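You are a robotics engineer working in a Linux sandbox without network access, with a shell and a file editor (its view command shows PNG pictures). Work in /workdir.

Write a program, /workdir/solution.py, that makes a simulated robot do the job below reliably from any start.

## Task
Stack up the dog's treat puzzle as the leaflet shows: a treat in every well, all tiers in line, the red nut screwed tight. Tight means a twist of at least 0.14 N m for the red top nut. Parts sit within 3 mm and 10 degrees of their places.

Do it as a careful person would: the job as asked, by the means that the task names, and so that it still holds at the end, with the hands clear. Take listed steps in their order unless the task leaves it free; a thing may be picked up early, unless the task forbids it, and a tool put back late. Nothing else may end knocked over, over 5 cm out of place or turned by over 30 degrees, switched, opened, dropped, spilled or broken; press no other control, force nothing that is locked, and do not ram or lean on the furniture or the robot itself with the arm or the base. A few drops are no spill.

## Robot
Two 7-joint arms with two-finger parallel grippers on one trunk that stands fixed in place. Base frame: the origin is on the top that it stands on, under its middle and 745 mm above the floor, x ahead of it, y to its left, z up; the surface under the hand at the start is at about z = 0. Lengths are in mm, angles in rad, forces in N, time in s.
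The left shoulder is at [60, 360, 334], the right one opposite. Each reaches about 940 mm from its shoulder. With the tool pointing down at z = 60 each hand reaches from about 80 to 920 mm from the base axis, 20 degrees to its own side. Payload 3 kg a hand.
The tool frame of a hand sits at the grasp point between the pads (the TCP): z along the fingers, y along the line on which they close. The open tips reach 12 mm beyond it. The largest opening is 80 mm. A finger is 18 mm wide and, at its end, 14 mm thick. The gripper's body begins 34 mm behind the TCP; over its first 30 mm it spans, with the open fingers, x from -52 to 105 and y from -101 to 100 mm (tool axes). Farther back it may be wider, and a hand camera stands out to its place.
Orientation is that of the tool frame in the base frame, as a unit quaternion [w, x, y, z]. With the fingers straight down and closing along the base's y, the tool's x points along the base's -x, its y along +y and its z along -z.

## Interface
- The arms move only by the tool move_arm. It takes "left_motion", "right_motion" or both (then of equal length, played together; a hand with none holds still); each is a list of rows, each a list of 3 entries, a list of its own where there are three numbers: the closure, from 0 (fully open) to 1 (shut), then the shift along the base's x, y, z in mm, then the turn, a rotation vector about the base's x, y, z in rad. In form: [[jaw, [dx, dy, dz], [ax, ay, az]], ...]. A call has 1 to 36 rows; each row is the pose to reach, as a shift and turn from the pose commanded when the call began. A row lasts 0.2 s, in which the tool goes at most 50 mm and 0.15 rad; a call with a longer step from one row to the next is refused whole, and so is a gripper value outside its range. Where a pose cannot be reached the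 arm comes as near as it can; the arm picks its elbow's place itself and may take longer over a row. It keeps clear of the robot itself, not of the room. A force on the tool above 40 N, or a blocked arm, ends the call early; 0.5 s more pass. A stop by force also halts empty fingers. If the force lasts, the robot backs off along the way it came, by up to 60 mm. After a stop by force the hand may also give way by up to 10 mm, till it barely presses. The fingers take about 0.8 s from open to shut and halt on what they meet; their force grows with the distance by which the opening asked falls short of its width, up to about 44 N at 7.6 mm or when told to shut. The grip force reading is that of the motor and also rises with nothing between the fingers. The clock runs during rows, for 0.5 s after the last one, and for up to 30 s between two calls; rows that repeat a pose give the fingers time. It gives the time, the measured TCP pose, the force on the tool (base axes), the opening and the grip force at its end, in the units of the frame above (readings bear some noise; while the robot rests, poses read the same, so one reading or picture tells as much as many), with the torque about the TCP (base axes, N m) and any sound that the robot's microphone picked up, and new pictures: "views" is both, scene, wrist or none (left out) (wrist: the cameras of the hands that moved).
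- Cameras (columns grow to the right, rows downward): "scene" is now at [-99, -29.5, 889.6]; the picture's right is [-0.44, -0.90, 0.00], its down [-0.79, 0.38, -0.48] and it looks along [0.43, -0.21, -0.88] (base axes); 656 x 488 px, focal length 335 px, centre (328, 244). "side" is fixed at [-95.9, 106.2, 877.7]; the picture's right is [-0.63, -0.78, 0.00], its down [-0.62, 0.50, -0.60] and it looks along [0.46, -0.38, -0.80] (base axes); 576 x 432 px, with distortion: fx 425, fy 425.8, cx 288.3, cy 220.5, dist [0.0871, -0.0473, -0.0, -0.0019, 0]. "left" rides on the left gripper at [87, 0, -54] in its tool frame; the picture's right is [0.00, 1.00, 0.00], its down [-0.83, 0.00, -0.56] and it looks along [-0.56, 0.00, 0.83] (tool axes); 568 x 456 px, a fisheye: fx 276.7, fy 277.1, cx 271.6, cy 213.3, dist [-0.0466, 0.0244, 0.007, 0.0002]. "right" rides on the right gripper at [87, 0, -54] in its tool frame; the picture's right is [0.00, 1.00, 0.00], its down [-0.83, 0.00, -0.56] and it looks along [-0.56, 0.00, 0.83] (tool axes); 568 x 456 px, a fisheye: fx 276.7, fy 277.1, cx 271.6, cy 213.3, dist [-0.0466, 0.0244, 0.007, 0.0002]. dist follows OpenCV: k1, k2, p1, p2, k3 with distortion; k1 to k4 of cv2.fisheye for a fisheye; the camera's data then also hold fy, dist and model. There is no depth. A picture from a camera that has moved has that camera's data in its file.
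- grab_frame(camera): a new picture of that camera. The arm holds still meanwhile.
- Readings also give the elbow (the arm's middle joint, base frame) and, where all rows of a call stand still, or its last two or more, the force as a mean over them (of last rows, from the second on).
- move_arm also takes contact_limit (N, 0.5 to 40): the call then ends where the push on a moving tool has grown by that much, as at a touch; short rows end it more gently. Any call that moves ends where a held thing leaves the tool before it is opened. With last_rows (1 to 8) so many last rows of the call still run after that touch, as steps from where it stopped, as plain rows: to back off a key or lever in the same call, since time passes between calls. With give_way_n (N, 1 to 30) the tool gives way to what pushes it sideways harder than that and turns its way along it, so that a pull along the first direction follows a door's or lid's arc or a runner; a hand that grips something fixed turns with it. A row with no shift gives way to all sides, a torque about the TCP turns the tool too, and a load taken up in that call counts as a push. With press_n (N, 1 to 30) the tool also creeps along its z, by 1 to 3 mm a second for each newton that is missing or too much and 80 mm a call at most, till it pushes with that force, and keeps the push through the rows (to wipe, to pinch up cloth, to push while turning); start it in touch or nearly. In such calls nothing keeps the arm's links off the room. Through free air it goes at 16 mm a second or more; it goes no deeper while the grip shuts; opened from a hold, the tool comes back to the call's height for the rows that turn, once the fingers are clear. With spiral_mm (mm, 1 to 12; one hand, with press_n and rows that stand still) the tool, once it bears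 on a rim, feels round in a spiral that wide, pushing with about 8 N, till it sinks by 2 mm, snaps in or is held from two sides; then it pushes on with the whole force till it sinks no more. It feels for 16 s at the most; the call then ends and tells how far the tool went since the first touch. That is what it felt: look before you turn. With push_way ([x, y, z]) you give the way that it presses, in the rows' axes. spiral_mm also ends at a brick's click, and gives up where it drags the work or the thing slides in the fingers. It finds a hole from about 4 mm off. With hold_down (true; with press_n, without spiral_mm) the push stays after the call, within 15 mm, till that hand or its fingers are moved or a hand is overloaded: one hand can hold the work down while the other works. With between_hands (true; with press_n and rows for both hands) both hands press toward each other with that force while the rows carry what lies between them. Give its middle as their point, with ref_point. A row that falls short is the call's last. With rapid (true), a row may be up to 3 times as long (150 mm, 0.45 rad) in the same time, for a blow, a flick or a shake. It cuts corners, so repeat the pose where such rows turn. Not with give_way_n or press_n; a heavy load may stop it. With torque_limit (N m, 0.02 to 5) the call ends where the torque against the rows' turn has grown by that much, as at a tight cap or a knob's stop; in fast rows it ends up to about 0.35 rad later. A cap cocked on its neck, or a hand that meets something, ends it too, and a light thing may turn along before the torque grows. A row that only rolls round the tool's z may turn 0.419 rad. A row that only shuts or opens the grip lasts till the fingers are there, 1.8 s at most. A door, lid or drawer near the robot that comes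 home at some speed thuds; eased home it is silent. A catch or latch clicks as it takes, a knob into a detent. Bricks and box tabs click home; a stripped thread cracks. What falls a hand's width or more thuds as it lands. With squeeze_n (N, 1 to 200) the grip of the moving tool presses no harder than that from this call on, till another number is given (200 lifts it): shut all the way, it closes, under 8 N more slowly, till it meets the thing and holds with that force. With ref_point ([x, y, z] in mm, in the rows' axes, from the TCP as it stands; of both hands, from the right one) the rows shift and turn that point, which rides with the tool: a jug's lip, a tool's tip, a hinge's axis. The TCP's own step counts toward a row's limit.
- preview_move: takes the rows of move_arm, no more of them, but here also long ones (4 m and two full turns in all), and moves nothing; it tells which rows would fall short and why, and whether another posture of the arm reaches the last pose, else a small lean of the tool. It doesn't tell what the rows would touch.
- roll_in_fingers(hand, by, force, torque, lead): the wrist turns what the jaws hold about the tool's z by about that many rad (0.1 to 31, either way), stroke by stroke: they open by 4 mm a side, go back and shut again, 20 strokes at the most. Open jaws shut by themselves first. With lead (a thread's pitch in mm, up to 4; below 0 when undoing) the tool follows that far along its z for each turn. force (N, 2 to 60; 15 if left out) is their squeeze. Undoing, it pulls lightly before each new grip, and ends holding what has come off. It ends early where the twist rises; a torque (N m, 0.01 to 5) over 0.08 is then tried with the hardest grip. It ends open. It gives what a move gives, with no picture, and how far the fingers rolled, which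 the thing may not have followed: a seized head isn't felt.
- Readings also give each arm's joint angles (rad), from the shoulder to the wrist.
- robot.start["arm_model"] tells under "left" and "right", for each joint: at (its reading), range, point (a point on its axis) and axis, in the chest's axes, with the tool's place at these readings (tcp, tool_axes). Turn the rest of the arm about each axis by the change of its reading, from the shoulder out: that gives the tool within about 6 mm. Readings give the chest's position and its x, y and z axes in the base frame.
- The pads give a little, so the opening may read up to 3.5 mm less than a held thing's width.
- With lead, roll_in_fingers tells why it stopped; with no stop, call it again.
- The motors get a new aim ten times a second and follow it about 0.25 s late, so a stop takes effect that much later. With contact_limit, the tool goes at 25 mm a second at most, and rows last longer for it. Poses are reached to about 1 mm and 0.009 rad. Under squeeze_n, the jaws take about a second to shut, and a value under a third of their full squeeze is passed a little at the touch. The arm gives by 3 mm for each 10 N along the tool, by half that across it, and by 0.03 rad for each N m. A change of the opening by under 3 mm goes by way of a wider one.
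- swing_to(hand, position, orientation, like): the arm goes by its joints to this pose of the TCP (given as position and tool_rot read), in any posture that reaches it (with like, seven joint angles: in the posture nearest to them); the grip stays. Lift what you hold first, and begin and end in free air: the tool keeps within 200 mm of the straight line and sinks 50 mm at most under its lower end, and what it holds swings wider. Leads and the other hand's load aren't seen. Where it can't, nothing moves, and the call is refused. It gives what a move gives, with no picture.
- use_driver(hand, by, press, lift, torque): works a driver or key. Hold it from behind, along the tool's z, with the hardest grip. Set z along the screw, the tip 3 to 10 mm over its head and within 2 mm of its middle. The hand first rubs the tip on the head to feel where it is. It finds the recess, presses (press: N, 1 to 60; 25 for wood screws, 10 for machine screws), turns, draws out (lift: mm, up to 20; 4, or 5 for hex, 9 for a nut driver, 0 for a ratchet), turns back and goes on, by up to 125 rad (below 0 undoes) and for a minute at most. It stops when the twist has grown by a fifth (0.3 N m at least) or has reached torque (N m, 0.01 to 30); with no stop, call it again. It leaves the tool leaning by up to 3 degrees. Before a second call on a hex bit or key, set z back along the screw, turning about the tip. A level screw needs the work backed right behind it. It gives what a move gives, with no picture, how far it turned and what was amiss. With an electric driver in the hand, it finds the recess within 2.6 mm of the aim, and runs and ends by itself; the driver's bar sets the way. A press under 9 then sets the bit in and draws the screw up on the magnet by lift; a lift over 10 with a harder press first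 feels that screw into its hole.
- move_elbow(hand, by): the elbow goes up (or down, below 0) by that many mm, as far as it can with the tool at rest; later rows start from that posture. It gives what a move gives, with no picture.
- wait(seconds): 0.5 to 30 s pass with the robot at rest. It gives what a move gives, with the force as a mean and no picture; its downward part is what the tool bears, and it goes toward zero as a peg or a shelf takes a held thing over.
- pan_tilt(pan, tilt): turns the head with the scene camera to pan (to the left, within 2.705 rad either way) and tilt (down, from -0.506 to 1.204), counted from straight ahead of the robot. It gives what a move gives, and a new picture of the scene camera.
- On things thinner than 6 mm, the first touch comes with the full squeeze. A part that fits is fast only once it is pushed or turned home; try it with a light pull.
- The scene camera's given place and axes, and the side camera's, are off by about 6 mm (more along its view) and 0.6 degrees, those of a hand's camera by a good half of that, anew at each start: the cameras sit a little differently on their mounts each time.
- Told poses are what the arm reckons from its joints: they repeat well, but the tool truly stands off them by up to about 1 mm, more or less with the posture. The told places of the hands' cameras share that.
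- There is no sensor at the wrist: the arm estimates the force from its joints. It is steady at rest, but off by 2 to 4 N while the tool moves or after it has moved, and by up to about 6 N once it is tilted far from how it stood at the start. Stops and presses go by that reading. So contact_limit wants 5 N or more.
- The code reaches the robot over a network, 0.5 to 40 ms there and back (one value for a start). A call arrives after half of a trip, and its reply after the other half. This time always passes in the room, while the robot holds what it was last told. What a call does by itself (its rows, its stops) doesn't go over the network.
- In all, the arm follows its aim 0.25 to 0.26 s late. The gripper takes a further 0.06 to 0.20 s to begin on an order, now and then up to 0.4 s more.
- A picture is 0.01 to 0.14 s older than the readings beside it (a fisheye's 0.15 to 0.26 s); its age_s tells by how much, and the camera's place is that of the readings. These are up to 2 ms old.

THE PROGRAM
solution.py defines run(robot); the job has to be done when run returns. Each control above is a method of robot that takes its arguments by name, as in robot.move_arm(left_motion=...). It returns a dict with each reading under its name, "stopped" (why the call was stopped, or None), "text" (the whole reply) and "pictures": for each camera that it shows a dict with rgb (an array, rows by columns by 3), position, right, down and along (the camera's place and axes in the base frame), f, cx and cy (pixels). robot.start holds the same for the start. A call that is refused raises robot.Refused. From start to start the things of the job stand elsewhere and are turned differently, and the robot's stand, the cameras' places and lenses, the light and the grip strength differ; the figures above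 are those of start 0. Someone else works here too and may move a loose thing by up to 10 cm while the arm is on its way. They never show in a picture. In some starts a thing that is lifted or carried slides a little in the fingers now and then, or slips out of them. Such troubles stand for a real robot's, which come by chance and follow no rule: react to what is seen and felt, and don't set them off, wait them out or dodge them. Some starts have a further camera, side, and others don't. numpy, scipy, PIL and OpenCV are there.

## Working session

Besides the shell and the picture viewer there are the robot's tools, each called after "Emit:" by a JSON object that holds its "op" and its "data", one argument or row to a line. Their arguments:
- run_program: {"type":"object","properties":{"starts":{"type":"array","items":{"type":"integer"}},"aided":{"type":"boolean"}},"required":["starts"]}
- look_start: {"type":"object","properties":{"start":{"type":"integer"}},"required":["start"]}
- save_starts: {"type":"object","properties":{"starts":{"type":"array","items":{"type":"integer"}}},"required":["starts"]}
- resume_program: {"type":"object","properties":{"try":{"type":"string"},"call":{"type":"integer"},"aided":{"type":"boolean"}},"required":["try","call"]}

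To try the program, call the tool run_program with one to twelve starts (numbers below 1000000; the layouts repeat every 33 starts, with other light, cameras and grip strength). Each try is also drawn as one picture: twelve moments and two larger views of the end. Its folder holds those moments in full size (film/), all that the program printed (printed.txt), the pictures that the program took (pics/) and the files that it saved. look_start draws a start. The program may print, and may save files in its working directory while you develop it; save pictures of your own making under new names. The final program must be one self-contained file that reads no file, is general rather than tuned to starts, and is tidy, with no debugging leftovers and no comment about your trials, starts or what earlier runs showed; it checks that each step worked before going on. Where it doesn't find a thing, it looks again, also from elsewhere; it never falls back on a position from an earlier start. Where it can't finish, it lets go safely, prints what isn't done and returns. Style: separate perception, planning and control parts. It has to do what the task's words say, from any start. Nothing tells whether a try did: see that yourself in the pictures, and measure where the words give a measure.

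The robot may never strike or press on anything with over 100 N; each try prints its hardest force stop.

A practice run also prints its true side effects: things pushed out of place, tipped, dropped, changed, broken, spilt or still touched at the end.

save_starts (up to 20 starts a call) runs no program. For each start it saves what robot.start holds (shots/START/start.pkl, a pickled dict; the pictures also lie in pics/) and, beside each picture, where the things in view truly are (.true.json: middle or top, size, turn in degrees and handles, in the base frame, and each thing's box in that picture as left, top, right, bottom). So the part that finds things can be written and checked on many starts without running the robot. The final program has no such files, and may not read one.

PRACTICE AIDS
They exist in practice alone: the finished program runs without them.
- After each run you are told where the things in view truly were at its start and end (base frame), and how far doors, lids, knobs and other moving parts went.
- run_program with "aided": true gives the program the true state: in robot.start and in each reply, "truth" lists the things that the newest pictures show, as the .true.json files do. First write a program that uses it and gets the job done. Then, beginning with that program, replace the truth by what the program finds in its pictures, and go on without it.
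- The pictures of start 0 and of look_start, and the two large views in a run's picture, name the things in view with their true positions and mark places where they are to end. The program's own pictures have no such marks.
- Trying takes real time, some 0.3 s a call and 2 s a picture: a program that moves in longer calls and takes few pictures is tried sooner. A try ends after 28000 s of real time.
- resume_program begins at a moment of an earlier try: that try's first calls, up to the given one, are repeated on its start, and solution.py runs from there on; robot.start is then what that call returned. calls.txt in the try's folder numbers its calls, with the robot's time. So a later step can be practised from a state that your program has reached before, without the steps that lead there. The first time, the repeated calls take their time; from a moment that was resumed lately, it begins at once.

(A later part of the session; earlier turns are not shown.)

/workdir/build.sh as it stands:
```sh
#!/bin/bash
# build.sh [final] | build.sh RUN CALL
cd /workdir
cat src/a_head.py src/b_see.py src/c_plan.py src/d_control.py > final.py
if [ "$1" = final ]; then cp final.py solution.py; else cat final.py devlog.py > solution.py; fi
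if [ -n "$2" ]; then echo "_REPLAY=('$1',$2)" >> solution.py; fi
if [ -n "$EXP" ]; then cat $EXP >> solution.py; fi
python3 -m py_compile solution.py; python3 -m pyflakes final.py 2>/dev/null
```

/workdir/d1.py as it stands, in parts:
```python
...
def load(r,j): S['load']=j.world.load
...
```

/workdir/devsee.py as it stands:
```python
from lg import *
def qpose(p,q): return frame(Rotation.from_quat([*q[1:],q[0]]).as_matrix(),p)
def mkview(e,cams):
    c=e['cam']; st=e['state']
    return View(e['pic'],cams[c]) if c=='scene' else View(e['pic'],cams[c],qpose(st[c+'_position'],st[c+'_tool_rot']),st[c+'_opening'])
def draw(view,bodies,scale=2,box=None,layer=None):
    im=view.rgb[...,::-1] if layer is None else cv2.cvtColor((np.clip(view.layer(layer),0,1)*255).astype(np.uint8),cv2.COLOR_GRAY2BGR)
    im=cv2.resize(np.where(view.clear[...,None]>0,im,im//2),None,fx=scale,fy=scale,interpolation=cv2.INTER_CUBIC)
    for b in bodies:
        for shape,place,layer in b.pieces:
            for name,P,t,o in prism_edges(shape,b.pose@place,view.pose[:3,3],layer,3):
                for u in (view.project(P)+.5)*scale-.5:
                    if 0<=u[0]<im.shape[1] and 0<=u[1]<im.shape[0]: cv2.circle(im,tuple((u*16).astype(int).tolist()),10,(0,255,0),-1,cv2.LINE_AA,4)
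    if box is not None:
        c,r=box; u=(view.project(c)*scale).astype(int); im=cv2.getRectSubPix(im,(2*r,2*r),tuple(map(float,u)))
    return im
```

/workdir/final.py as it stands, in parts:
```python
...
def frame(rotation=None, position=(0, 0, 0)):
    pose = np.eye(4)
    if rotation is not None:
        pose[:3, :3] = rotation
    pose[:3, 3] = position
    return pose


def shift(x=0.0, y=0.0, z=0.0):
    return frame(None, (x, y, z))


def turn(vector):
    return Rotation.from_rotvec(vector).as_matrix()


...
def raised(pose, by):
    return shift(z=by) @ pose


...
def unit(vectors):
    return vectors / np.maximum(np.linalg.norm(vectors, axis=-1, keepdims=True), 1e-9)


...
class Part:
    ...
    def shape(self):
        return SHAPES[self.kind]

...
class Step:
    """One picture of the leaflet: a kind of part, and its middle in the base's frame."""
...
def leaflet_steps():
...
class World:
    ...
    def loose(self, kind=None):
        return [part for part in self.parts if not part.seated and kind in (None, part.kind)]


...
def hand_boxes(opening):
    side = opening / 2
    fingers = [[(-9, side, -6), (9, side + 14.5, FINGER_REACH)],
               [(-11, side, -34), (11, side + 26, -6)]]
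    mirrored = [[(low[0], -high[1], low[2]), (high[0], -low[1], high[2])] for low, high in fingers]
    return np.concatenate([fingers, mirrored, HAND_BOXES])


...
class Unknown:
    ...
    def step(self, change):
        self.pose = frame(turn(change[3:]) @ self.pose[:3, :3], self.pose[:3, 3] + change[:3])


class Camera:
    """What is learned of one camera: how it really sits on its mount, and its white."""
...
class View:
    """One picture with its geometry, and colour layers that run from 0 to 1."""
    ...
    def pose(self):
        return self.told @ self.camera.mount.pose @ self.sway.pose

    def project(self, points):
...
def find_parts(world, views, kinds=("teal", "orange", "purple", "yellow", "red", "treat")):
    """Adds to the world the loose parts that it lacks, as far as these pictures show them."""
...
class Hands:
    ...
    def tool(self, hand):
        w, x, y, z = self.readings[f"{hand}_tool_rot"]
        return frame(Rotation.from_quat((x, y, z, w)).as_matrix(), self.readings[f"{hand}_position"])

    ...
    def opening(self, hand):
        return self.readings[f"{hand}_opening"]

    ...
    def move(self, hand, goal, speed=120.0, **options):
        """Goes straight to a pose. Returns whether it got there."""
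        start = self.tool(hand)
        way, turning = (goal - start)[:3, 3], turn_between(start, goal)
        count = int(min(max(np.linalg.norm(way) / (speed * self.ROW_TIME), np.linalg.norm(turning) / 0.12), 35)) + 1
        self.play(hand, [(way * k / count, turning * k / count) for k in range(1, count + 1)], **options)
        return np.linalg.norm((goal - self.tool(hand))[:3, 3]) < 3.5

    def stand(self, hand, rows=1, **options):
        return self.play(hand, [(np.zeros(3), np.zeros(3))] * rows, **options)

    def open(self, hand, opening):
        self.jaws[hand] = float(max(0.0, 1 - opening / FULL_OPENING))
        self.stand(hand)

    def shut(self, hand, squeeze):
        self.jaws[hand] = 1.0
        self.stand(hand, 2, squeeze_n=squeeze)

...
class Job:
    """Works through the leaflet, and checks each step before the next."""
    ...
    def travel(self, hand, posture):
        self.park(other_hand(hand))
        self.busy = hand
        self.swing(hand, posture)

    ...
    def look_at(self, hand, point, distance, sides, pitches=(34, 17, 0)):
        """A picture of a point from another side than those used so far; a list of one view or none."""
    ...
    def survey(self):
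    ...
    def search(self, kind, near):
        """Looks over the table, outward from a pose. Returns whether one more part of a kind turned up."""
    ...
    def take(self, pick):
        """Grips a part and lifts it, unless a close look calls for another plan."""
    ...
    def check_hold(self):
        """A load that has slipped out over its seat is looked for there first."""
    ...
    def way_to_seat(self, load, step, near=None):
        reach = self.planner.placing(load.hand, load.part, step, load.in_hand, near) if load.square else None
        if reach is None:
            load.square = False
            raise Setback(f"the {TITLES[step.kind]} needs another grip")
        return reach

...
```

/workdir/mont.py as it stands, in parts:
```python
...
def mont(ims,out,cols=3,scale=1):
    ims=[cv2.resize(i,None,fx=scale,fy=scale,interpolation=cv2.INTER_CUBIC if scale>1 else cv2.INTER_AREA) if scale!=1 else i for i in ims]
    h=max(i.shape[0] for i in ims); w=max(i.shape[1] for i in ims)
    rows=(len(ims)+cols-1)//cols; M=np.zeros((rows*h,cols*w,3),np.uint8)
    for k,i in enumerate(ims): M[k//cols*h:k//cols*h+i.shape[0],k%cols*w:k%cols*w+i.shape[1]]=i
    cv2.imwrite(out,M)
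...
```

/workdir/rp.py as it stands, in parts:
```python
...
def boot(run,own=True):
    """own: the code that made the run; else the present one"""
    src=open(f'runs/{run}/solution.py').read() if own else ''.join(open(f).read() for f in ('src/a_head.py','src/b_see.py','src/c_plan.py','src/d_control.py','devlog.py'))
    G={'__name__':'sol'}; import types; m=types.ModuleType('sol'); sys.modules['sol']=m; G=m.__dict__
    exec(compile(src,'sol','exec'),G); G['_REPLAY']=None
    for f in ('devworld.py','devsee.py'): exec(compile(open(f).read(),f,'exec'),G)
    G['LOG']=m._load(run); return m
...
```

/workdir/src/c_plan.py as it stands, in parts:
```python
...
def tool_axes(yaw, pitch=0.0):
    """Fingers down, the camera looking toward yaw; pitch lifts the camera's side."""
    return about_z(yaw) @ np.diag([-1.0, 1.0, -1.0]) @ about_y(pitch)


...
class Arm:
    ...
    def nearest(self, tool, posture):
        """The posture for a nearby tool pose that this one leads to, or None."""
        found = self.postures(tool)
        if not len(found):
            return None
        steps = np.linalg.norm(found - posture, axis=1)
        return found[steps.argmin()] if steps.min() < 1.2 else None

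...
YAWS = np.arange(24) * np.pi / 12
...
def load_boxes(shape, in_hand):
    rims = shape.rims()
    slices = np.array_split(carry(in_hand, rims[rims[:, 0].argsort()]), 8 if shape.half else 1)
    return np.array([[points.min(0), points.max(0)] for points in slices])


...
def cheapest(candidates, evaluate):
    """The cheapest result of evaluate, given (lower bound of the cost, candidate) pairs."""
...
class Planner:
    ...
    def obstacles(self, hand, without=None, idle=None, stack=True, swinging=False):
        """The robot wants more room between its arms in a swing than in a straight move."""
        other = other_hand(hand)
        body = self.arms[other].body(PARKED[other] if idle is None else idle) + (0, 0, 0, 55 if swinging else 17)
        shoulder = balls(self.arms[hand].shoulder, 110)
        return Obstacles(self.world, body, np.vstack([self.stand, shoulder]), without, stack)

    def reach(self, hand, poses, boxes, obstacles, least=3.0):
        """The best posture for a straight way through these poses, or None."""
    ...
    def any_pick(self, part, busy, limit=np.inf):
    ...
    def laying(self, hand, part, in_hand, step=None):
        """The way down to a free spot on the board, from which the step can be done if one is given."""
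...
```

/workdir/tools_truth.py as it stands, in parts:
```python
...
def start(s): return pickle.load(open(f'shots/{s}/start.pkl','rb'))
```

```bash
cd /workdir && cat devlog.py && cat sl.py && cat slips.py && python3 sl.py 022_start13 55 95 && ls runs/022_start13 runs/022_start13/pics | head -40
```

```text
# ---- development only ----
import pickle as _pickle, time as _time, traceback as _tb
_REPLAY=None; _SEEN=[]; _EXP=None
class _Logged:
    """Logs the calls; the first ones may be played back from an earlier log."""
    def __init__(s,robot,replay=None):
        s._r=robot; s.Refused=robot.Refused; s.replay=replay or []; s.start=replay[0][2] if replay else robot.start
        s.log=[('start',{},s.start)]; s.truth=s.start.get('truth'); s.clock=0
    def __getattr__(s,name):
        def call(**k):
            if len(s.log)<len(s.replay):
                n,k0,o=s.replay[len(s.log)]
                if n!=name: raise SystemExit(f'replay differs at {len(s.log)}: log has {n}, program calls {name}')
                s.log.append((n,k0,o))
                if isinstance(o,tuple): raise s.Refused(o[1])
            else:
                try: o=getattr(s._r,name)(**k)
                except s.Refused as e:
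                    s.log.append((name,k,('refused',str(e)))); print(f'   !{len(s.log)-1} refused',name,str(e)[:160]); raise
                s.log+=_slim([(name,k,o)])
                if o.get('stopped') and not any(x in str(o['stopped']) for x in ('as much as was asked','it sank','rose to the')): print(f'   !{len(s.log)-1}',name,str(o['stopped'])[:110])
            if o.get('truth'): s.truth=o['truth']
            s.clock=o.get('clock',s.clock)
            return o
        return call
_TRACE=[]; _SHORT=[]
def _say(short,*long):
    _TRACE.append(' '.join(map(str,long))); _SHORT.append(short)
    if _LOUD: print(*long)
_LOUD=False
def _trace(r):
    f=lambda v:'['+' '.join(f'{x:.1f}' for x in v)+']'
    def wrap_(name,after):
        g=getattr(Job,name)
        def h(self,*a,**k):
            o=g(self,*a,**k); after(self,o,*a); return o
        setattr(Job,name,h)
    def took(j,o,pick):
        _say(not j.world.load and 'p' or not pick.to_seat and 'r' or '',f'{len(r.log)-1} t{r.clock:.0f} take {pick.part.kind} {j.busy[0]} {f(pick.part.pose[:3,3])} tilt {np.degrees(tilt_of(pick.part.pose)):.0f}','' if j.world.load else 'REPLAN','' if pick.to_seat else 'RELAY')
    def seated(j,o,step):
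        e=''
        if r.truth:
            T=[t for t in r.truth if step.kind in t['name'].split()]; B=[t for t in r.truth if t['name']=='puzzle base']
            if T and B:
                s=j.world.seat(step)[:3,3]; t=min(T,key=lambda t:np.linalg.norm(t['centre']-s)); b=B[0]
                d=carry(inverse(level(*b['centre'][:2],10,np.radians(b['yaw']))),t['centre']); d[0]-=step.x*np.sign(d[0]*step.x); d[2]-=step.z
                e=f"true off {f(d)} tilt {t['tilt']}"+(f" yaw {wrap(t['yaw']-b['yaw'],180):.0f}" if SHAPES[step.kind].half else '')
        _say((f'{np.hypot(*d[:2]):.1f}' if e else step.kind[0])+'.' if o else 'MEND',f'{len(r.log)-1} t{r.clock:.0f}   check {step.kind} {o} {_SEEN.pop() if _SEEN else ""} {e}'); _SEEN.clear()
    wrap_("take",took); wrap_('check_treat',seated); wrap_('check_on_post',seated)
    wrap_('drag',lambda j,o,part,st:print(f'{len(r.log)-1} t{r.clock:.0f} dragged {part.kind} by {f(st.way)} now {f(part.pose[:3,3])}'))
    G=globals(); g1,g2=G['fit_treat_in_well'],G['fit_on_post']
    def h1(views,seat):
        o=g1(views,seat); _SEEN.append(f'{len(views)}v '+('none' if o is None else f((inverse(seat)@o)[:2,3]))); return o
    def h2(kind,views,seat):
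        o=g2(kind,views,seat); _SEEN.append(f'{len(views)}v '+('none' if o is None else f([*(inverse(seat)@o)[:3,3],np.degrees(turn_between(seat,o)[2])]))); return o
    G['fit_treat_in_well'],G['fit_on_post']=h1,h2
    wrap_('survey',lambda j,o:_say(f'S{len(j.world.parts)}',f'{len(r.log)-1} t{r.clock:.0f} survey',len(j.world.parts),'parts; mounts',*[f(j.hands.cameras[h].mount.pose[:3,3]) for h in HANDS]))
def _slim(log):
    return [(n,k,{**o,'text':o.get('text') if n!='wait' else '','pictures':{c:{**p,'rgb':None} for c,p in (o.get('pictures') or {}).items()}} if isinstance(o,dict) else o) for n,k,o in log]
def _load(run):
    import glob,json
    L=_pickle.load(open(f'/workdir/runs/{run}/log.pkl','rb')); F={}
    dirs=[run]+L[0][1].get('before',[])
    for d in dirs:
        for f in sorted(glob.glob(f'/workdir/runs/{d}/pics/*.json')):
            if 'true' in f: continue
            j=json.load(open(f)); F.setdefault((f.split('_')[-1][:-5],tuple(j['position']),tuple(j['along']),j.get('age_s')),f[:-4]+'png')
    for n,k,o in L:
        if isinstance(o,dict):
            for c,p in o['pictures'].items():
                f=F.get((c,tuple(p['position']),tuple(p['along']),p.get('age_s'))) or f'/workdir/runs/{dirs[-1]}/pics/000_{c}.png'
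                p['rgb']=cv2.imread(f)[...,::-1].copy(); p['file']=f
    return L
_run=run
def run(robot,replay=None):
    if _REPLAY: replay=_load(_REPLAY[0])[:_REPLAY[1]+1]
    r=_Logged(robot,replay); t=_time.time(); _trace(r)
    if _EXP: _EXP(r)
    if _REPLAY: r.log[0][1]['before']=[_REPLAY[0]]+replay[0][1].get('before',[])
    try: _run(r)
    finally:
        if type(robot).__name__!='Off': _pickle.dump(_slim(r.log),open('log.pkl','wb'))
        if type(robot).__name__!='Off': open('trace.txt','w').write('\n'.join(_TRACE)+'\n')
        print(*filter(None,_SHORT))
        import resource; print('MB',resource.getrusage(0).ru_maxrss//1024,'real',round(_time.time()-t),'s; cpu',round(_time.process_time()),'calls',len(r.log))
import pickle,numpy as np,sys
L=pickle.load(open(f'runs/{sys.argv[1]}/log.pkl','rb')); h='left'
for i in range(int(sys.argv[2]),min(len(L),int(sys.argv[3]))):
    n,k,o=L[i]
    if n=='wait' and k['seconds']<1: continue
    if n=='grab_frame': print(i,'pic',k['camera']); continue
    h=k.get('hand') or k.get('camera') or ([x.split('_')[0] for x in k if 'motion' in x]+[h])[0]
    print(i,n[:5],h[0],*[f'{a}={b}' for a,b in k.items() if 'motion' not in a and a not in('hand','orientation','position','like','camera')], *(o if isinstance(o,tuple) else (f"t{o['clock']}",o[h+'_position'],o[h+'_opening'],o[h+'_gripper_force'],o[h+'_wrist_force'],(o['stopped'] or '')[:70],o.get('sound') or '',*[l[:150] for l in (o.get('text') or '').split('\n') if 'out of reach' in l])))
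import pickle,glob,numpy as np,sys
for fn in sorted(glob.glob(f'runs/{sys.argv[1]}*/log.pkl')):
    L=pickle.load(open(fn,'rb')); held=None
    for i,(n,k,o) in enumerate(L):
        if not isinstance(o,dict) or 'clock' not in o: continue
        if n=='move_arm' and 'squeeze_n' in k:
            h=[x.split('_')[0] for x in k if 'motion' in x][0]; held=(h,o['clock'],np.array(o[h+'_position']),o[h+'_opening'],i)
            T0=[x[2]['truth'] for x in L[:i] if isinstance(x[2],dict) and x[2].get('truth')]
        elif held:
            h=held[0]
            if n=='move_arm' and h+'_motion' in k and k[h+'_motion'][0][0]<1: held=None
            elif o[h+'_opening']<9 or 'left the tool' in (o['stopped'] or ''):
                print(fn[5:-8],i,n,f'w{held[3]} dt {o["clock"]-held[1]:.1f} from',held[2].round(),'at',np.round(o[h+'_position']),o.get('sound') or '')
                seen={(t['name'],*np.round(np.array(t['centre'])/3)) for T in T0 for t in T}; out=set()
                for x in L[i:i+25]:
                    for t in (x[2].get('truth') or []) if isinstance(x[2],dict) else []:
                        if (t['name'],*np.round(np.array(t['centre'])/3)) not in seen and t['centre'][2]<66: out.add((t['name'],*t['centre'],t['tilt']))
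                print('    ',sorted(out)[:3]); held=None
55 pic left
56 move_ l t98.6 [395.4, -301.8, 195.0] 33.8 0.1 [-0.7, -0.8, 0.1]  
57 swing l t103.4 [339.2, -89.6, 195.0] 33.8 0.0 [1.5, -0.2, 0.0]  
58 move_ l t104.5 [339.9, -90.1, 114.9] 33.8 0.1 [-0.1, -0.5, 0.8]  
59 move_ l t105.4 [339.8, -90.0, 114.7] 39.8 0.1 [-0.9, 0.1, 0.3]  
61 pic left
62 move_ l t107.9 [340.1, -90.0, 54.1] 39.8 0.1 [-0.4, 1.8, 0.5]  
64 pic left
65 move_ l contact_limit=9.0 t110.6 [339.8, -90.7, 31.0] 39.8 0.1 [2.1, -1.2, 0.9]  
66 move_ l squeeze_n=5 t112.9 [339.8, -90.6, 31.0] 22.8 4.8 [1.7, -1.2, 0.6]  
67 move_ l t114.2 [339.3, -90.5, 116.0] 22.8 5.3 [1.5, -0.6, -0.2]  
68 swing l t118.0 [326.7, -205.9, 160.3] 12.9 0.0 [-0.3, -0.4, 0.0] stopped (left hand): the held thing left the tool; the commanded pose  
69 wait l seconds=1.5 t120.0 [326.4, -205.0, 160.1] 0.0 0.0 [0.9, 0.5, -1.0]  
70 move_ l t121.1 [326.4, -205.0, 160.1] 29.9 0.0 [1.1, 0.6, -0.7]  
72 pic left
73 swing l t125.3 [316.1, -211.9, 119.0] 29.9 0.0 [0.2, 0.8, -0.2]  
75 pic left
76 swing l t132.7 [312.2, -226.5, 120.7] 29.9 0.1 [0.5, -0.2, 0.5]  
78 pic left
79 swing l t139.8 [391.0, -157.2, 138.5] 29.9 0.0 [0.7, 0.7, -0.9]  
80 move_ l t140.7 [343.2, -206.0, 137.6] 29.9 0.1 [0.0, 0.0, 0.1]  
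81 move_ l t142.0 [342.5, -205.9, 137.0] 49.9 0.1 [0.2, -0.6, 0.8]  
83 pic left
84 move_ l t144.4 [342.7, -206.3, 58.4] 49.9 0.0 [1.6, -0.2, 0.2]  
85 move_ l contact_limit=5 t146.5 [342.9, -206.8, 47.2] 49.9 0.1 [1.2, 0.6, 1.2]  
86 move_ l t147.8 [342.3, -206.2, 131.6] 49.9 0.1 [0.4, -0.2, 0.2]  
87 move_ l t148.8 [342.7, -207.1, 172.2] 49.9 0.0 [1.9, -1.4, -0.3]  
88 swing l t153.8 [356.2, -249.7, 176.9] 49.9 0.1 [0.7, -1.7, 3.7]  
90 pic left
91 move_ l t155.8 [357.4, -249.2, 194.2] 49.9 0.1 [-0.3, -2.5, 0.8]  
92 swing l t158.6 [330.5, -132.1, 195.1] 49.9 0.0 [2.8, -0.4, 0.1]  
93 move_ l t159.7 [331.4, -132.0, 115.1] 49.9 0.0 [1.3, -0.4, 1.4]  
94 move_ l t161.0 [331.5, -131.9, 114.7] 40.9 0.1 [0.6, 0.2, 0.8]  
runs/022_start13:
calls.txt
film
film.png
log.pkl
pics
printed.txt
solution.py
trace.txt

runs/022_start13/pics:
000_left.json
000_left.png
000_right.json
000_right.png
000_scene.json
000_scene.png
000_side.json
000_side.png
005_right.json
005_right.png
009_right.json
009_right.png
012_right.json
012_right.png
016_right.json
016_right.png
020_right.json
020_right.png
025_left.json
025_left.png
029_left.json
029_left.png
033_left.json
033_left.png
036_left.json
036_left.png
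040_left.json
040_left.png
046_left.json
```

```bash
cd /workdir && cat exp1.py && cat rp.py && cat cur.py && cat ed.py && cat mont.py
```

```text
def _EXP(r):
    key=round(r.start['right_position'][0]); G=globals()
    which=_KEYS[key]; print('experiment',which)
    S=leaflet_steps(); I=Job.__init__
    f=lambda v:'['+' '.join(f'{x:.1f}' for x in v)+']'
    def steps(l):
        def init(s,robot): I(s,robot); s.steps=l
        Job.__init__=init
    def truth(j,name):
        j.hands.picture(j.busy); t=[t for t in r.truth if name in t['name']]
        return [(x['centre'],x['tilt'],x['yaw'],x['foot_top_z']) for x in t][:1]
    def slip(j):
        h=j.world.load.hand; j.hands.open(h,j.hands.opening(h)+12); j.hands.stand(h,3); j.hands.shut(h,20); print('   (slip injected)'); j.check_hold()
    if which=='nudge':
        steps(S[:5]); offs=[(4,0),(0,4),(-3,-3),(3,-3)]; F=Job.fill_well; W=G['fit_well']
        def fill(s,step,tool,view):
            o=offs.pop(0) if offs else (0,0); G['fit_well']=lambda v,seat:W(v,seat)@shift(*o)
            try: F(s,step,tool,view)
            finally: G['fit_well']=W
            if len(offs)==1: HANDLING[TREAT]=Handling(4.5,200); print('hard squeeze from now')
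        Job.fill_well=fill
    if which=='slab':
        steps([S[2],S[5],S[8]]); n=[0]; SD=Job.slide_down; T=Job.take; P=Job.put_on_post
        def slide(s,hand,tool):
            SD(s,hand,tool); n[0]+=1
            if n[0]==1:
                b=s.world.base; s.hands.move(hand,b@level(0,0,1,0.22)@inverse(b)@s.hands.tool(hand)); print('   (twist injected)')
        def take(s,pick):
            T(s,pick)
            if pick.part.kind=='orange' and s.world.load and 'o' not in n: n.append('o'); slip(s)
        def put(s,step,top,tool):
            if step.kind=='purple' and 'p' not in n: n.append('p'); slip(s)
            P(s,step,top,tool)
        Job.slide_down,Job.take,Job.put_on_post=slide,take,put
    if which=='drop':
        steps(S[:5]); n=[]; F=Job.fill_well; T=Job.take
        def fill(s,step,tool,view):
            k=len(s.steps)
            if k not in n and k in (5,2,1):
                n.append(k); s.hands.move(s.busy,shift(*{5:(0,0,20),2:(9,5,12),1:(0,16,30)}[k])@tool); slip(s)
            F(s,step,tool,view)
        def take(s,pick):
            T(s,pick)
            if len(s.steps)==4 and s.world.load and 4 not in n: n.append(4); slip(s)
        Job.fill_well,Job.take=fill,take
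    if which=='nut':
        steps([S[-1]])
        def screw(s,hand,tool):
            hands=s.hands; print('seat tool',f(tool[:3,3]),truth(s,'nut'))
            hands.move(hand,at_height(hands.tool(hand),tool[2,3]),contact_limit=7); print('contact',f(hands.tool(hand)[:3,3]),truth(s,'nut'))
            hands.stand(hand,3,press_n=6,spiral_mm=4); print('spiral',f(hands.tool(hand)[:3,3]),truth(s,'nut'))
            for k in range(14):
                o=hands.call("roll_in_fingers",hand=hand,by=6.0 if k else 2.0,force=15,torque=0.16,lead=NUT_PITCH)
                print('roll',o['fingers rolled'],o['strokes'],f(hands.tool(hand)[:3,3]),truth(s,'nut'))
                hands.move(hand,at_height(hands.tool(hand),tool[2,3]+1))
                if o['stopped']: break
            for tq in (0.16,0.22,0.22,0.3,0.3,0.45,0.7,1.1,1.8):
                o=hands.call("roll_in_fingers",hand=hand,by=2.0,force=15,torque=tq,lead=NUT_PITCH)
                print('tq',tq,o['fingers rolled'],o['strokes'],o.get('sound'),f(hands.tool(hand)[:3,3]),truth(s,'nut'))
                if o.get('sound'): break
            s.tight=True; s.mends=9
        Job.screw_on=screw
_KEYS={372: 'nudge', 427: 'slab', 331: 'drop', 370: 'nut'}
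"""Offline replay: from rp import *; hooks; play(run, upto)"""
import sys,pickle,numpy as np,glob
from mont import mont
np.set_printoptions(precision=1,suppress=True,linewidth=220)
def boot(run,own=True):
    """own: the code that made the run; else the present one"""
    src=open(f'runs/{run}/solution.py').read() if own else ''.join(open(f).read() for f in ('src/a_head.py','src/b_see.py','src/c_plan.py','src/d_control.py','devlog.py'))
    G={'__name__':'sol'}; import types; m=types.ModuleType('sol'); sys.modules['sol']=m; G=m.__dict__
    exec(compile(src,'sol','exec'),G); G['_REPLAY']=None
    for f in ('devworld.py','devsee.py'): exec(compile(open(f).read(),f,'exec'),G)
    G['LOG']=m._load(run); return m
class Off:
    offline=1
    class Refused(Exception): pass
    def __getattr__(s,n):
        def f(**k): raise SystemExit('end of log')
        return f
def hook(m,name,after,cls=None):
    o=cls or m; g=getattr(o,name)
    def h(*a,**k):
        r=g(*a,**k); after(r,*a); return r
    setattr(o,name,h)
def play(m,upto=None,quiet=True):
    if quiet:
        m.print=lambda *a,**k:None
    I=m.Job.__init__
    def init(s,robot): I(s,robot); m.JOB=s; m.R=robot
    m.Job.__init__=init
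    try: m.run(Off(),m.LOG[:upto])
    except SystemExit as e: print('--',e)
import sys,types,pickle,glob,numpy as np
from mont import mont
np.set_printoptions(precision=1,suppress=True,linewidth=220)
m=types.ModuleType('sol'); sys.modules['sol']=m
exec(compile(''.join(open(f).read() for f in ('src/a_head.py','src/b_see.py','src/c_plan.py','src/d_control.py','devsee.py')),'sol','exec'),m.__dict__)
def mk(d,fresh=False):
    v=m.View.__new__(m.View); v.__dict__.update(d); v.camera=m.Camera(); v.camera.mount.pose=d['mount']; v.layers={}; v.sway=m.Unknown(np.eye(4),(1,)*6)
    if fresh: v.mask_hand()
    return v
f=lambda v:'['+' '.join(f'{x:4.1f}' for x in v)+']'
A,B,C,D='src/a_head.py','src/b_see.py','src/c_plan.py','src/d_control.py'
def sub(f,a,b):
    s=open(f).read(); assert s.count(a)==1,(f,a,s.count(a)); open(f,'w').write(s.replace(a,b))
def put(f,start,end,new):
    """replace from the text start up to (not including) the text end"""
    s=open(f).read(); assert s.count(start)==1,(f,start,s.count(start)); i=s.index(start); j=s.index(end,i+len(start)) if end else len(s)
    open(f,'w').write(s[:i]+new+s[j:])
import cv2,sys,numpy as np
def mont(ims,out,cols=3,scale=1):
    ims=[cv2.resize(i,None,fx=scale,fy=scale,interpolation=cv2.INTER_CUBIC if scale>1 else cv2.INTER_AREA) if scale!=1 else i for i in ims]
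    h=max(i.shape[0] for i in ims); w=max(i.shape[1] for i in ims)
    rows=(len(ims)+cols-1)//cols; M=np.zeros((rows*h,cols*w,3),np.uint8)
    for k,i in enumerate(ims): M[k//cols*h:k//cols*h+i.shape[0],k%cols*w:k%cols*w+i.shape[1]]=i
    cv2.imwrite(out,M)
if __name__=='__main__':
    mont([cv2.imread(f) for f in sys.argv[4:]],sys.argv[1],int(sys.argv[2]),float(sys.argv[3]))
```

```bash
cd /workdir && ls runs/022_start13/pics | sed -n 40,110p | grep png | tr '\n' ' '; python3 sl.py 022_start13 95 125; python3 - <<'E'
import pickle
L=pickle.load(open('runs/022_start13/log.pkl','rb'))
for i in (64,72,75,78,90,96,97,99):
    o=L[i][2]
    print(i,L[i][0],[(t['name'],t['centre'],t['tilt']) for t in (o.get('truth') or []) if 'treat' in t['name'] and abs(t['centre'][0]-335)<30 and abs(t['centre'][1]+120)<60])
E
tail -30 runs/022_start13/printed.txt
```

```text
075_left.png 079_left.png 088_left.png 092_left.png 096_left.png 102_left.png 110_left.png 117_left.png 121_left.png 127_left.png 130_left.png 137_left.png 140_left.png 146_left.png 152_right.png 155_right.png 162_right.png 169_right.png 173_right.png 176_right.png 183_right.png 186_right.png 193_right.png 198_left.png 201_left.png 208_left.png 211_left.png 218_left.png 234_left.png 242_right.png 246_right.png 253_right.png 261_right.png 264_right.png 272_right.png 275_right.png 96 pic left
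97 move_ l t163.9 [329.6, -132.3, 54.7] 42.1 0.0 [2.1, -0.3, 1.0]  
99 pic left
100 move_ l t166.3 [329.4, -132.9, 114.4] 39.8 0.1 [0.9, -0.9, -0.4]  
101 swing l t173.2 [430.8, -146.1, 115.0] 39.8 0.1 [0.6, 1.6, 0.7]  
102 move_ l t173.9 [430.6, -146.1, 115.0] 39.8 0.0 [0.6, 2.0, 0.6]  
104 pic left
105 move_ l t176.3 [429.9, -145.8, 53.7] 39.8 0.0 [2.7, 0.8, 1.4]  
107 pic left
108 move_ l contact_limit=9.0 t179.0 [429.1, -146.5, 30.8] 39.8 0.1 [-0.9, -0.7, 1.6]  
109 move_ l squeeze_n=5 t181.3 [429.1, -146.5, 30.9] 23.0 2.8 [-0.7, -0.4, 1.8]  
110 move_ l t182.6 [429.1, -146.7, 115.7] 23.0 3.0 [1.1, 0.9, -1.4]  
111 swing l t185.1 [320.1, -228.7, 170.9] 23.0 3.3 [1.9, -0.1, -0.8]  
113 pic left
114 move_ l t187.7 [321.7, -227.9, 73.8] 23.0 3.3 [0.4, 1.3, 0.7]  
116 pic left
117 move_ l t189.5 [321.1, -228.1, 67.5] 23.0 3.1 [1.7, 0.6, 0.4]  
118 move_ l contact_limit=7 t190.4 [320.9, -228.5, 57.1] 23.0 3.1 [2.5, -0.1, 2.6]  
119 move_ l t191.3 [320.9, -228.5, 57.0] 33.8 0.0 [2.8, -0.1, 2.5]  
120 move_ l t192.6 [321.0, -226.1, 143.0] 33.8 0.2 [0.1, -0.5, 0.1]  
122 pic left
123 swing l t197.5 [255.3, 80.9, 415.3] 33.8 0.2 [0.8, -0.9, 0.2]  
124 swing r t200.3 [745.9, -430.6, 101.2] 80.0 0.1 [0.7, -0.6, -0.9]  
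64 grab_frame [('round dog treat', [340.0, -90.0, 18.0], 0)]
72 grab_frame [('round dog treat', [330.0, -132.0, 18.0], 180)]
75 grab_frame [('round dog treat', [330.0, -132.0, 18.0], 180)]
78 grab_frame [('round dog treat', [330.0, -132.0, 18.0], 180)]
90 grab_frame [('round dog treat', [330.0, -132.0, 18.0], 180)]
96 grab_frame [('round dog treat', [330.0, -132.0, 18.0], 180)]
97 move_arm []
99 grab_frame []
   !68 swing_to stopped (left hand): the held thing left the tool; the commanded pose is now the measured one
Trying again: the treat is not between the fingers
Trying again: the treat is not in its well
Trying again: the left arm finds no way to its goal
Trying again: the left arm finds no way to its goal
Trying again: the hand could not get down to the orange tier
Trying again: the right arm finds no way to its goal
Trying again: the orange tier cannot be gripped
Trying again: the left arm finds no way to its goal
The puzzle is stacked and its nut is tight.
S13 0.7. p 0.7. 0.0. 0.7. 0.7. p p p p r 0.0. 1.6. 0.7. 1.0. 1.6. 1.6. 1.4. 0.0.
real 2886 s; cpu 155 calls 466
```

```bash
cd /workdir && python3 mont.py v/a.png 2 1.5 runs/022_start13/pics/088_left.png runs/022_start13/pics/092_left.png runs/022_start13/pics/096_left.png runs/022_start13/pics/102_left.png; sed -n 85,104p runs/022_start13/calls.txt | cut -c1-120
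```

```text
85 146.5 s move_arm
86 147.8 s move_arm
87 148.8 s move_arm
88 153.8 s swing_to
89 154.8 s wait
90 154.8 s grab_frame
91 155.8 s move_arm
92 158.6 s swing_to
93 159.7 s move_arm
94 161.0 s move_arm
95 162.0 s wait
96 162.0 s grab_frame
97 163.9 s move_arm
98 165.0 s wait
99 165.0 s grab_frame
100 166.3 s move_arm
101 173.2 s swing_to
102 173.9 s move_arm
103 174.9 s wait
104 175.0 s grab_frame
```

View /workdir/v/a.png

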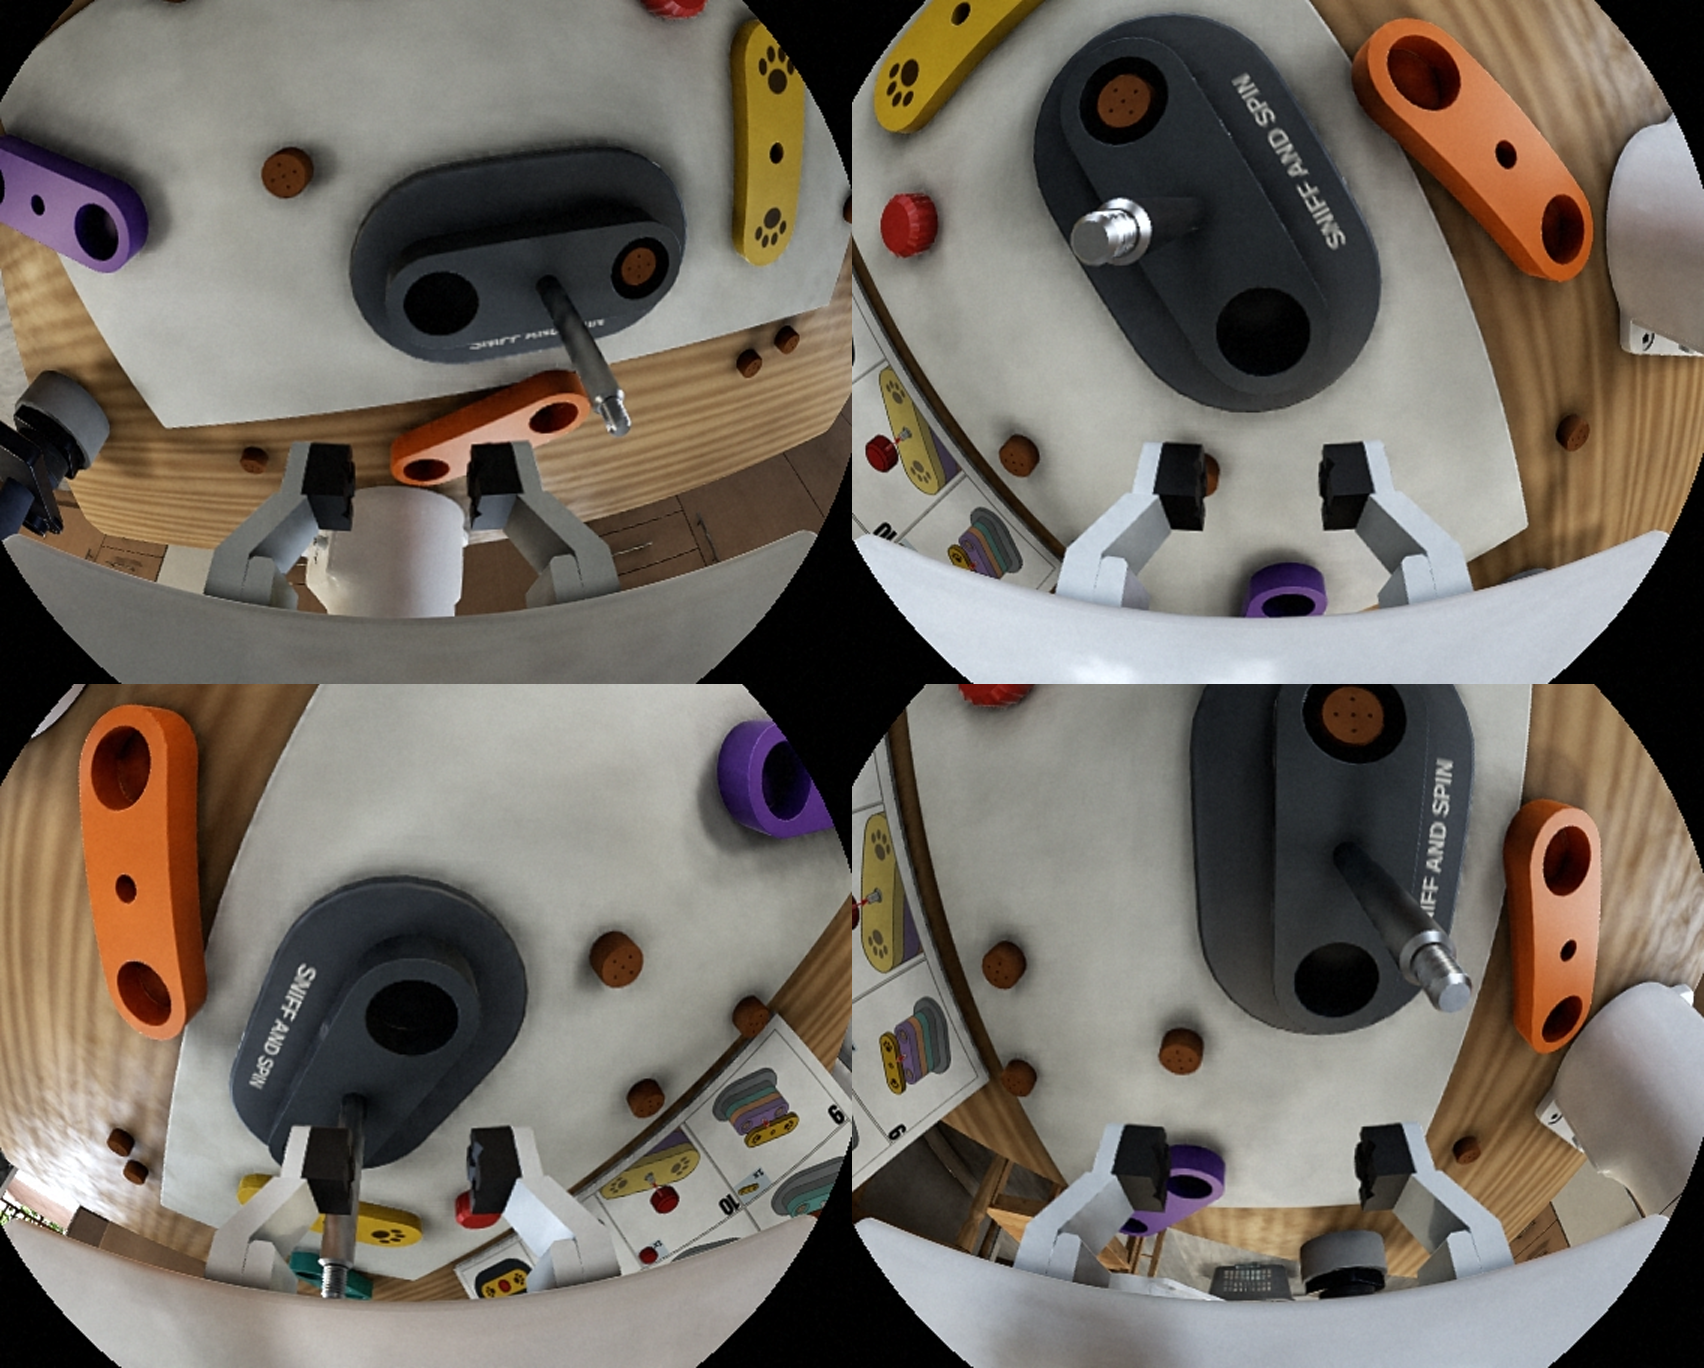

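```bash
cd /workdir && cat > z.py <<'E'
from rp import *
import cv2
m=boot('022_start13',own=False)
ims=[]
for i in (61,64,72,75,78,83,90,96,99,104):
    p=m.LOG[i][2]['pictures']['left']; v=m.View(p,m.Camera())
    P=(340,-90,25) if i<68 else (330,-132,25)
    u=v.project(np.array([P],float))[0].round().astype(int); print(i,p['file'][-14:],u)
    im=np.pad(p['rgb'],((200,200),(200,200),(0,0)))[u[1]+160:u[1]+240,u[0]+160:u[0]+240,::-1]
    if im.shape[:2]==(80,80): ims.append(np.ascontiguousarray(np.clip(im*1.5,0,255).astype(np.uint8)))
mont(ims,'v/a.png',5,4)
E
python3 z.py
```

```text
61 s/075_left.png [273 200]
64 s/079_left.png [274 274]
72 s/088_left.png [187 116]
75 s/092_left.png [228 321]
78 s/096_left.png [415 187]
83 s/102_left.png [217 250]
90 s/110_left.png [368 169]
96 s/117_left.png [273 197]
99 s/121_left.png [274 274]
104 s/127_left.png [374 270]
```

View /workdir/v/a.png

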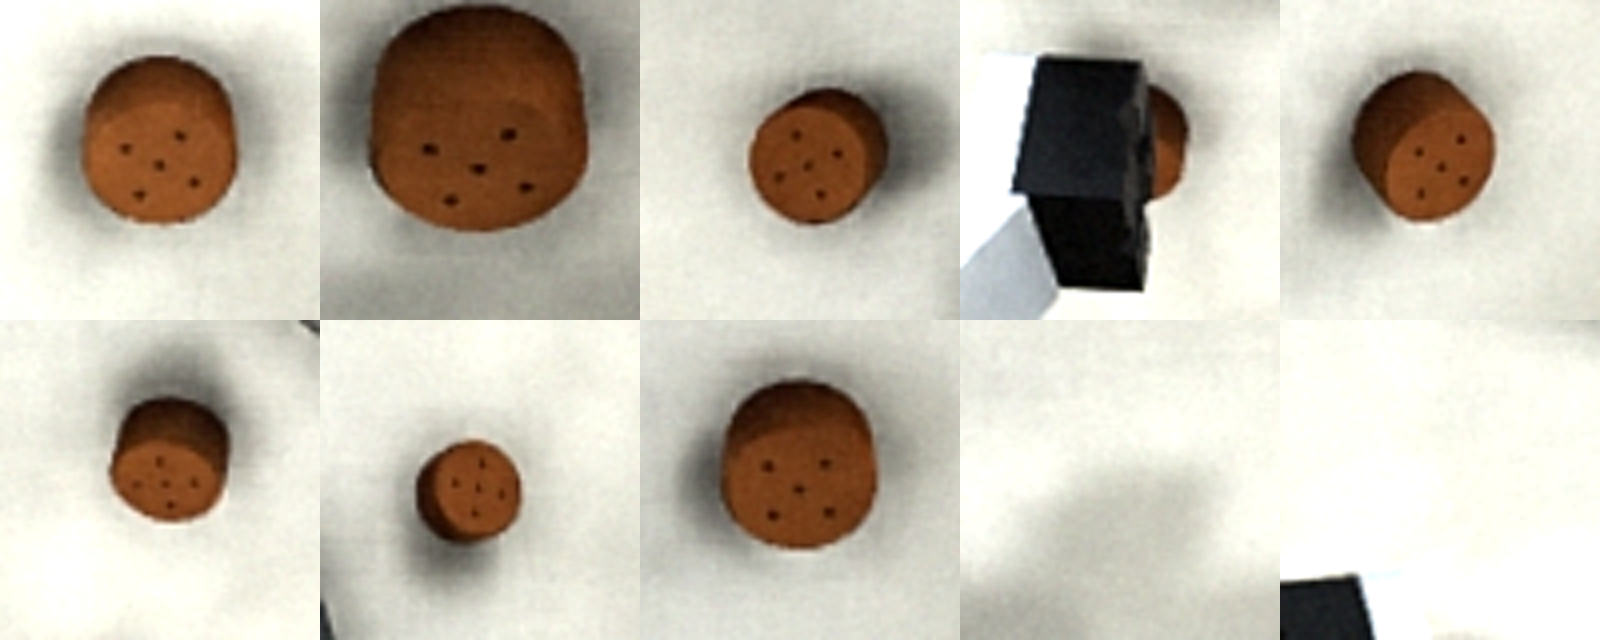

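```bash
cd /workdir && python3 - <<'E'
import pickle
for n in range(33):
    s=pickle.load(open(f'shots/{n}/start.pkl','rb')); print(n,round(s['right_position'][0]),round(s['right_position'][1]),end='; ')
E
cat > exp2.py <<'E'

def _EXP(r):
    key=round(r.start['right_position'][0]); G=globals()
    which=_KEYS[key]; print('experiment',which)
    S=leaflet_steps(); I=Job.__init__; dice=np.random.default_rng(key)
    f=lambda v:'['+' '.join(f'{x:.0f}' for x in v)+']'
    def steps(l):
        def init(s,robot): I(s,robot); s.steps=l
        Job.__init__=init
    def truth(name):
        return [(x['centre'],x['tilt'],x['yaw']) for x in r.truth if name in x['name']][:1]
    def slip(j):
        h=j.world.load.hand; j.hands.open(h,j.hands.opening(h)+12); j.hands.stand(h,3); j.hands.shut(h,20); print('   (slip injected)',len(r.log)); j.check_hold()
    def tumble(j,pitch,roll,height):
        load=j.world.load; h=load.hand; P=j.planner
        spot=P.laying(h,load.part,load.in_hand).poses[-1]@load.in_hand
        boxes=np.vstack([hand_boxes(70),load_boxes(load.part.shape,load.in_hand)]); ob=P.obstacles(h,swinging=True)
        for up in (0,20,40,70):
            c=[(0,frame(tool_axes(y,np.radians(pitch))@turn((np.radians(roll),0,0)),(*spot[:2,3],height+up))) for y in YAWS]
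            re=cheapest(c,lambda t:P.reach(h,[t],boxes,ob,least=8))
            if re: break
        top=raised(re.poses[0],70); j.travel(h,P.arms[h].nearest(top,re.posture)); j.hands.move(h,re.poses[0],contact_limit=8)
        j.hands.open(h,80); j.hands.stand(h,5); j.hands.move(h,top); j.world.load=None
        load.part.pose=spot; return spot
    if which.startswith('only'):
        steps([Step(which[5:],0.0,S[2].z)])
    if which=='drop':
        steps(S[:2]); n=[]; F=Job.fill_well
        def fill(s,step,tool,view):
            k=len(s.steps)
            if k not in n:
                n.append(k); s.hands.move(s.busy,shift(*{2:(9,5,12),1:(0,16,30)}[k])@tool); slip(s)
            F(s,step,tool,view)
        Job.fill_well=fill
    if which=='middrop':
        steps([S[2],S[5],S[8],S[11],S[12]]); n=[]; F=Job.seat
        def seat(s,step):
            if step.kind not in n:
                n.append(step.kind); h=s.world.load.hand; re=s.way_to_seat(s.world.load,step); a=s.hands.tool(h); b=re.poses[0]
                s.travel(h,re.posture); d=unit((a-b)[:3,3]*(1,1,0))*dice.uniform(35,100)
                s.hands.move(h,shift(*d)@b); slip(s)
            F(s,step)
        Job.seat=seat
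    if which.startswith('tumble'):
        def work(j):
            j.survey()
            for kind,pitch,roll,height in {'tumble1':[('red',85,0,75),('red',85,0,75),('red',85,0,75),('red',85,0,75)],
                    'tumble2':[('teal',125,0,100),('orange',0,70,110),('yellow',125,0,100),('purple',0,75,110)]}[which]:
                try:
                    for _ in range(5):
                        if not j.world.loose(kind): j.search(kind,j.world.base)
                        if not j.world.loose(kind): break
                        j.take(j.planner.any_pick(j.world.loose(kind)[0],j.busy))
                        if j.world.load: break
                    if not j.world.load: print('no',kind); continue
                    part=j.world.load.part; spot=tumble(j,pitch,roll,height); sides=[]; a=len(r.log); V=[]
                    for d in (240,200,170): V+=j.look_at(j.busy,spot[:3,3],d,sides)
                    find_parts(j.world,V); print(kind,a,len(r.log),truth(kind),[(f(p.pose[:3,3]),f(p.pose[:3,2]*100)) for p in j.world.loose(kind)])
                except (Setback,AttributeError) as e: print('!!',kind,e)
            j.steps=[]
        Job.work=work
_KEYS={}
E
python3 - <<'E'
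import pickle
K={}
for n,w in {8:'only purple',13:'only orange',19:'only orange',4:'drop',5:'tumble1',1:'tumble2',3:'middrop',6:'middrop'}.items():
    K[round(pickle.load(open(f'/workdir/shots/{n}/start.pkl','rb'))['right_position'][0])]=w
print(K,len(K)); open('/workdir/exp2.py','a').write(f'_KEYS={K}\n')
E
EXP=exp2.py ./build.sh
```

```text
0 406 -508; 1 372 -559; 2 402 -548; 3 427 -391; 4 331 -485; 5 370 -486; 6 373 -446; 7 368 -526; 8 472 -478; 9 430 -518; 10 329 -486; 11 362 -399; 12 365 -416; 13 312 -474; 14 396 -510; 15 482 -502; 16 444 -504; 17 373 -451; 18 360 -490; 19 390 -434; 20 413 -516; 21 422 -476; 22 377 -501; 23 434 -518; 24 423 -511; 25 395 -462; 26 347 -466; 27 396 -542; 28 322 -480; 29 398 -493; 30 357 -493; 31 373 -450; 32 390 -547; {472: 'only purple', 312: 'only orange', 390: 'only orange', 331: 'drop', 370: 'tumble1', 372: 'tumble2', 427: 'middrop', 373: 'middrop'} 8
```

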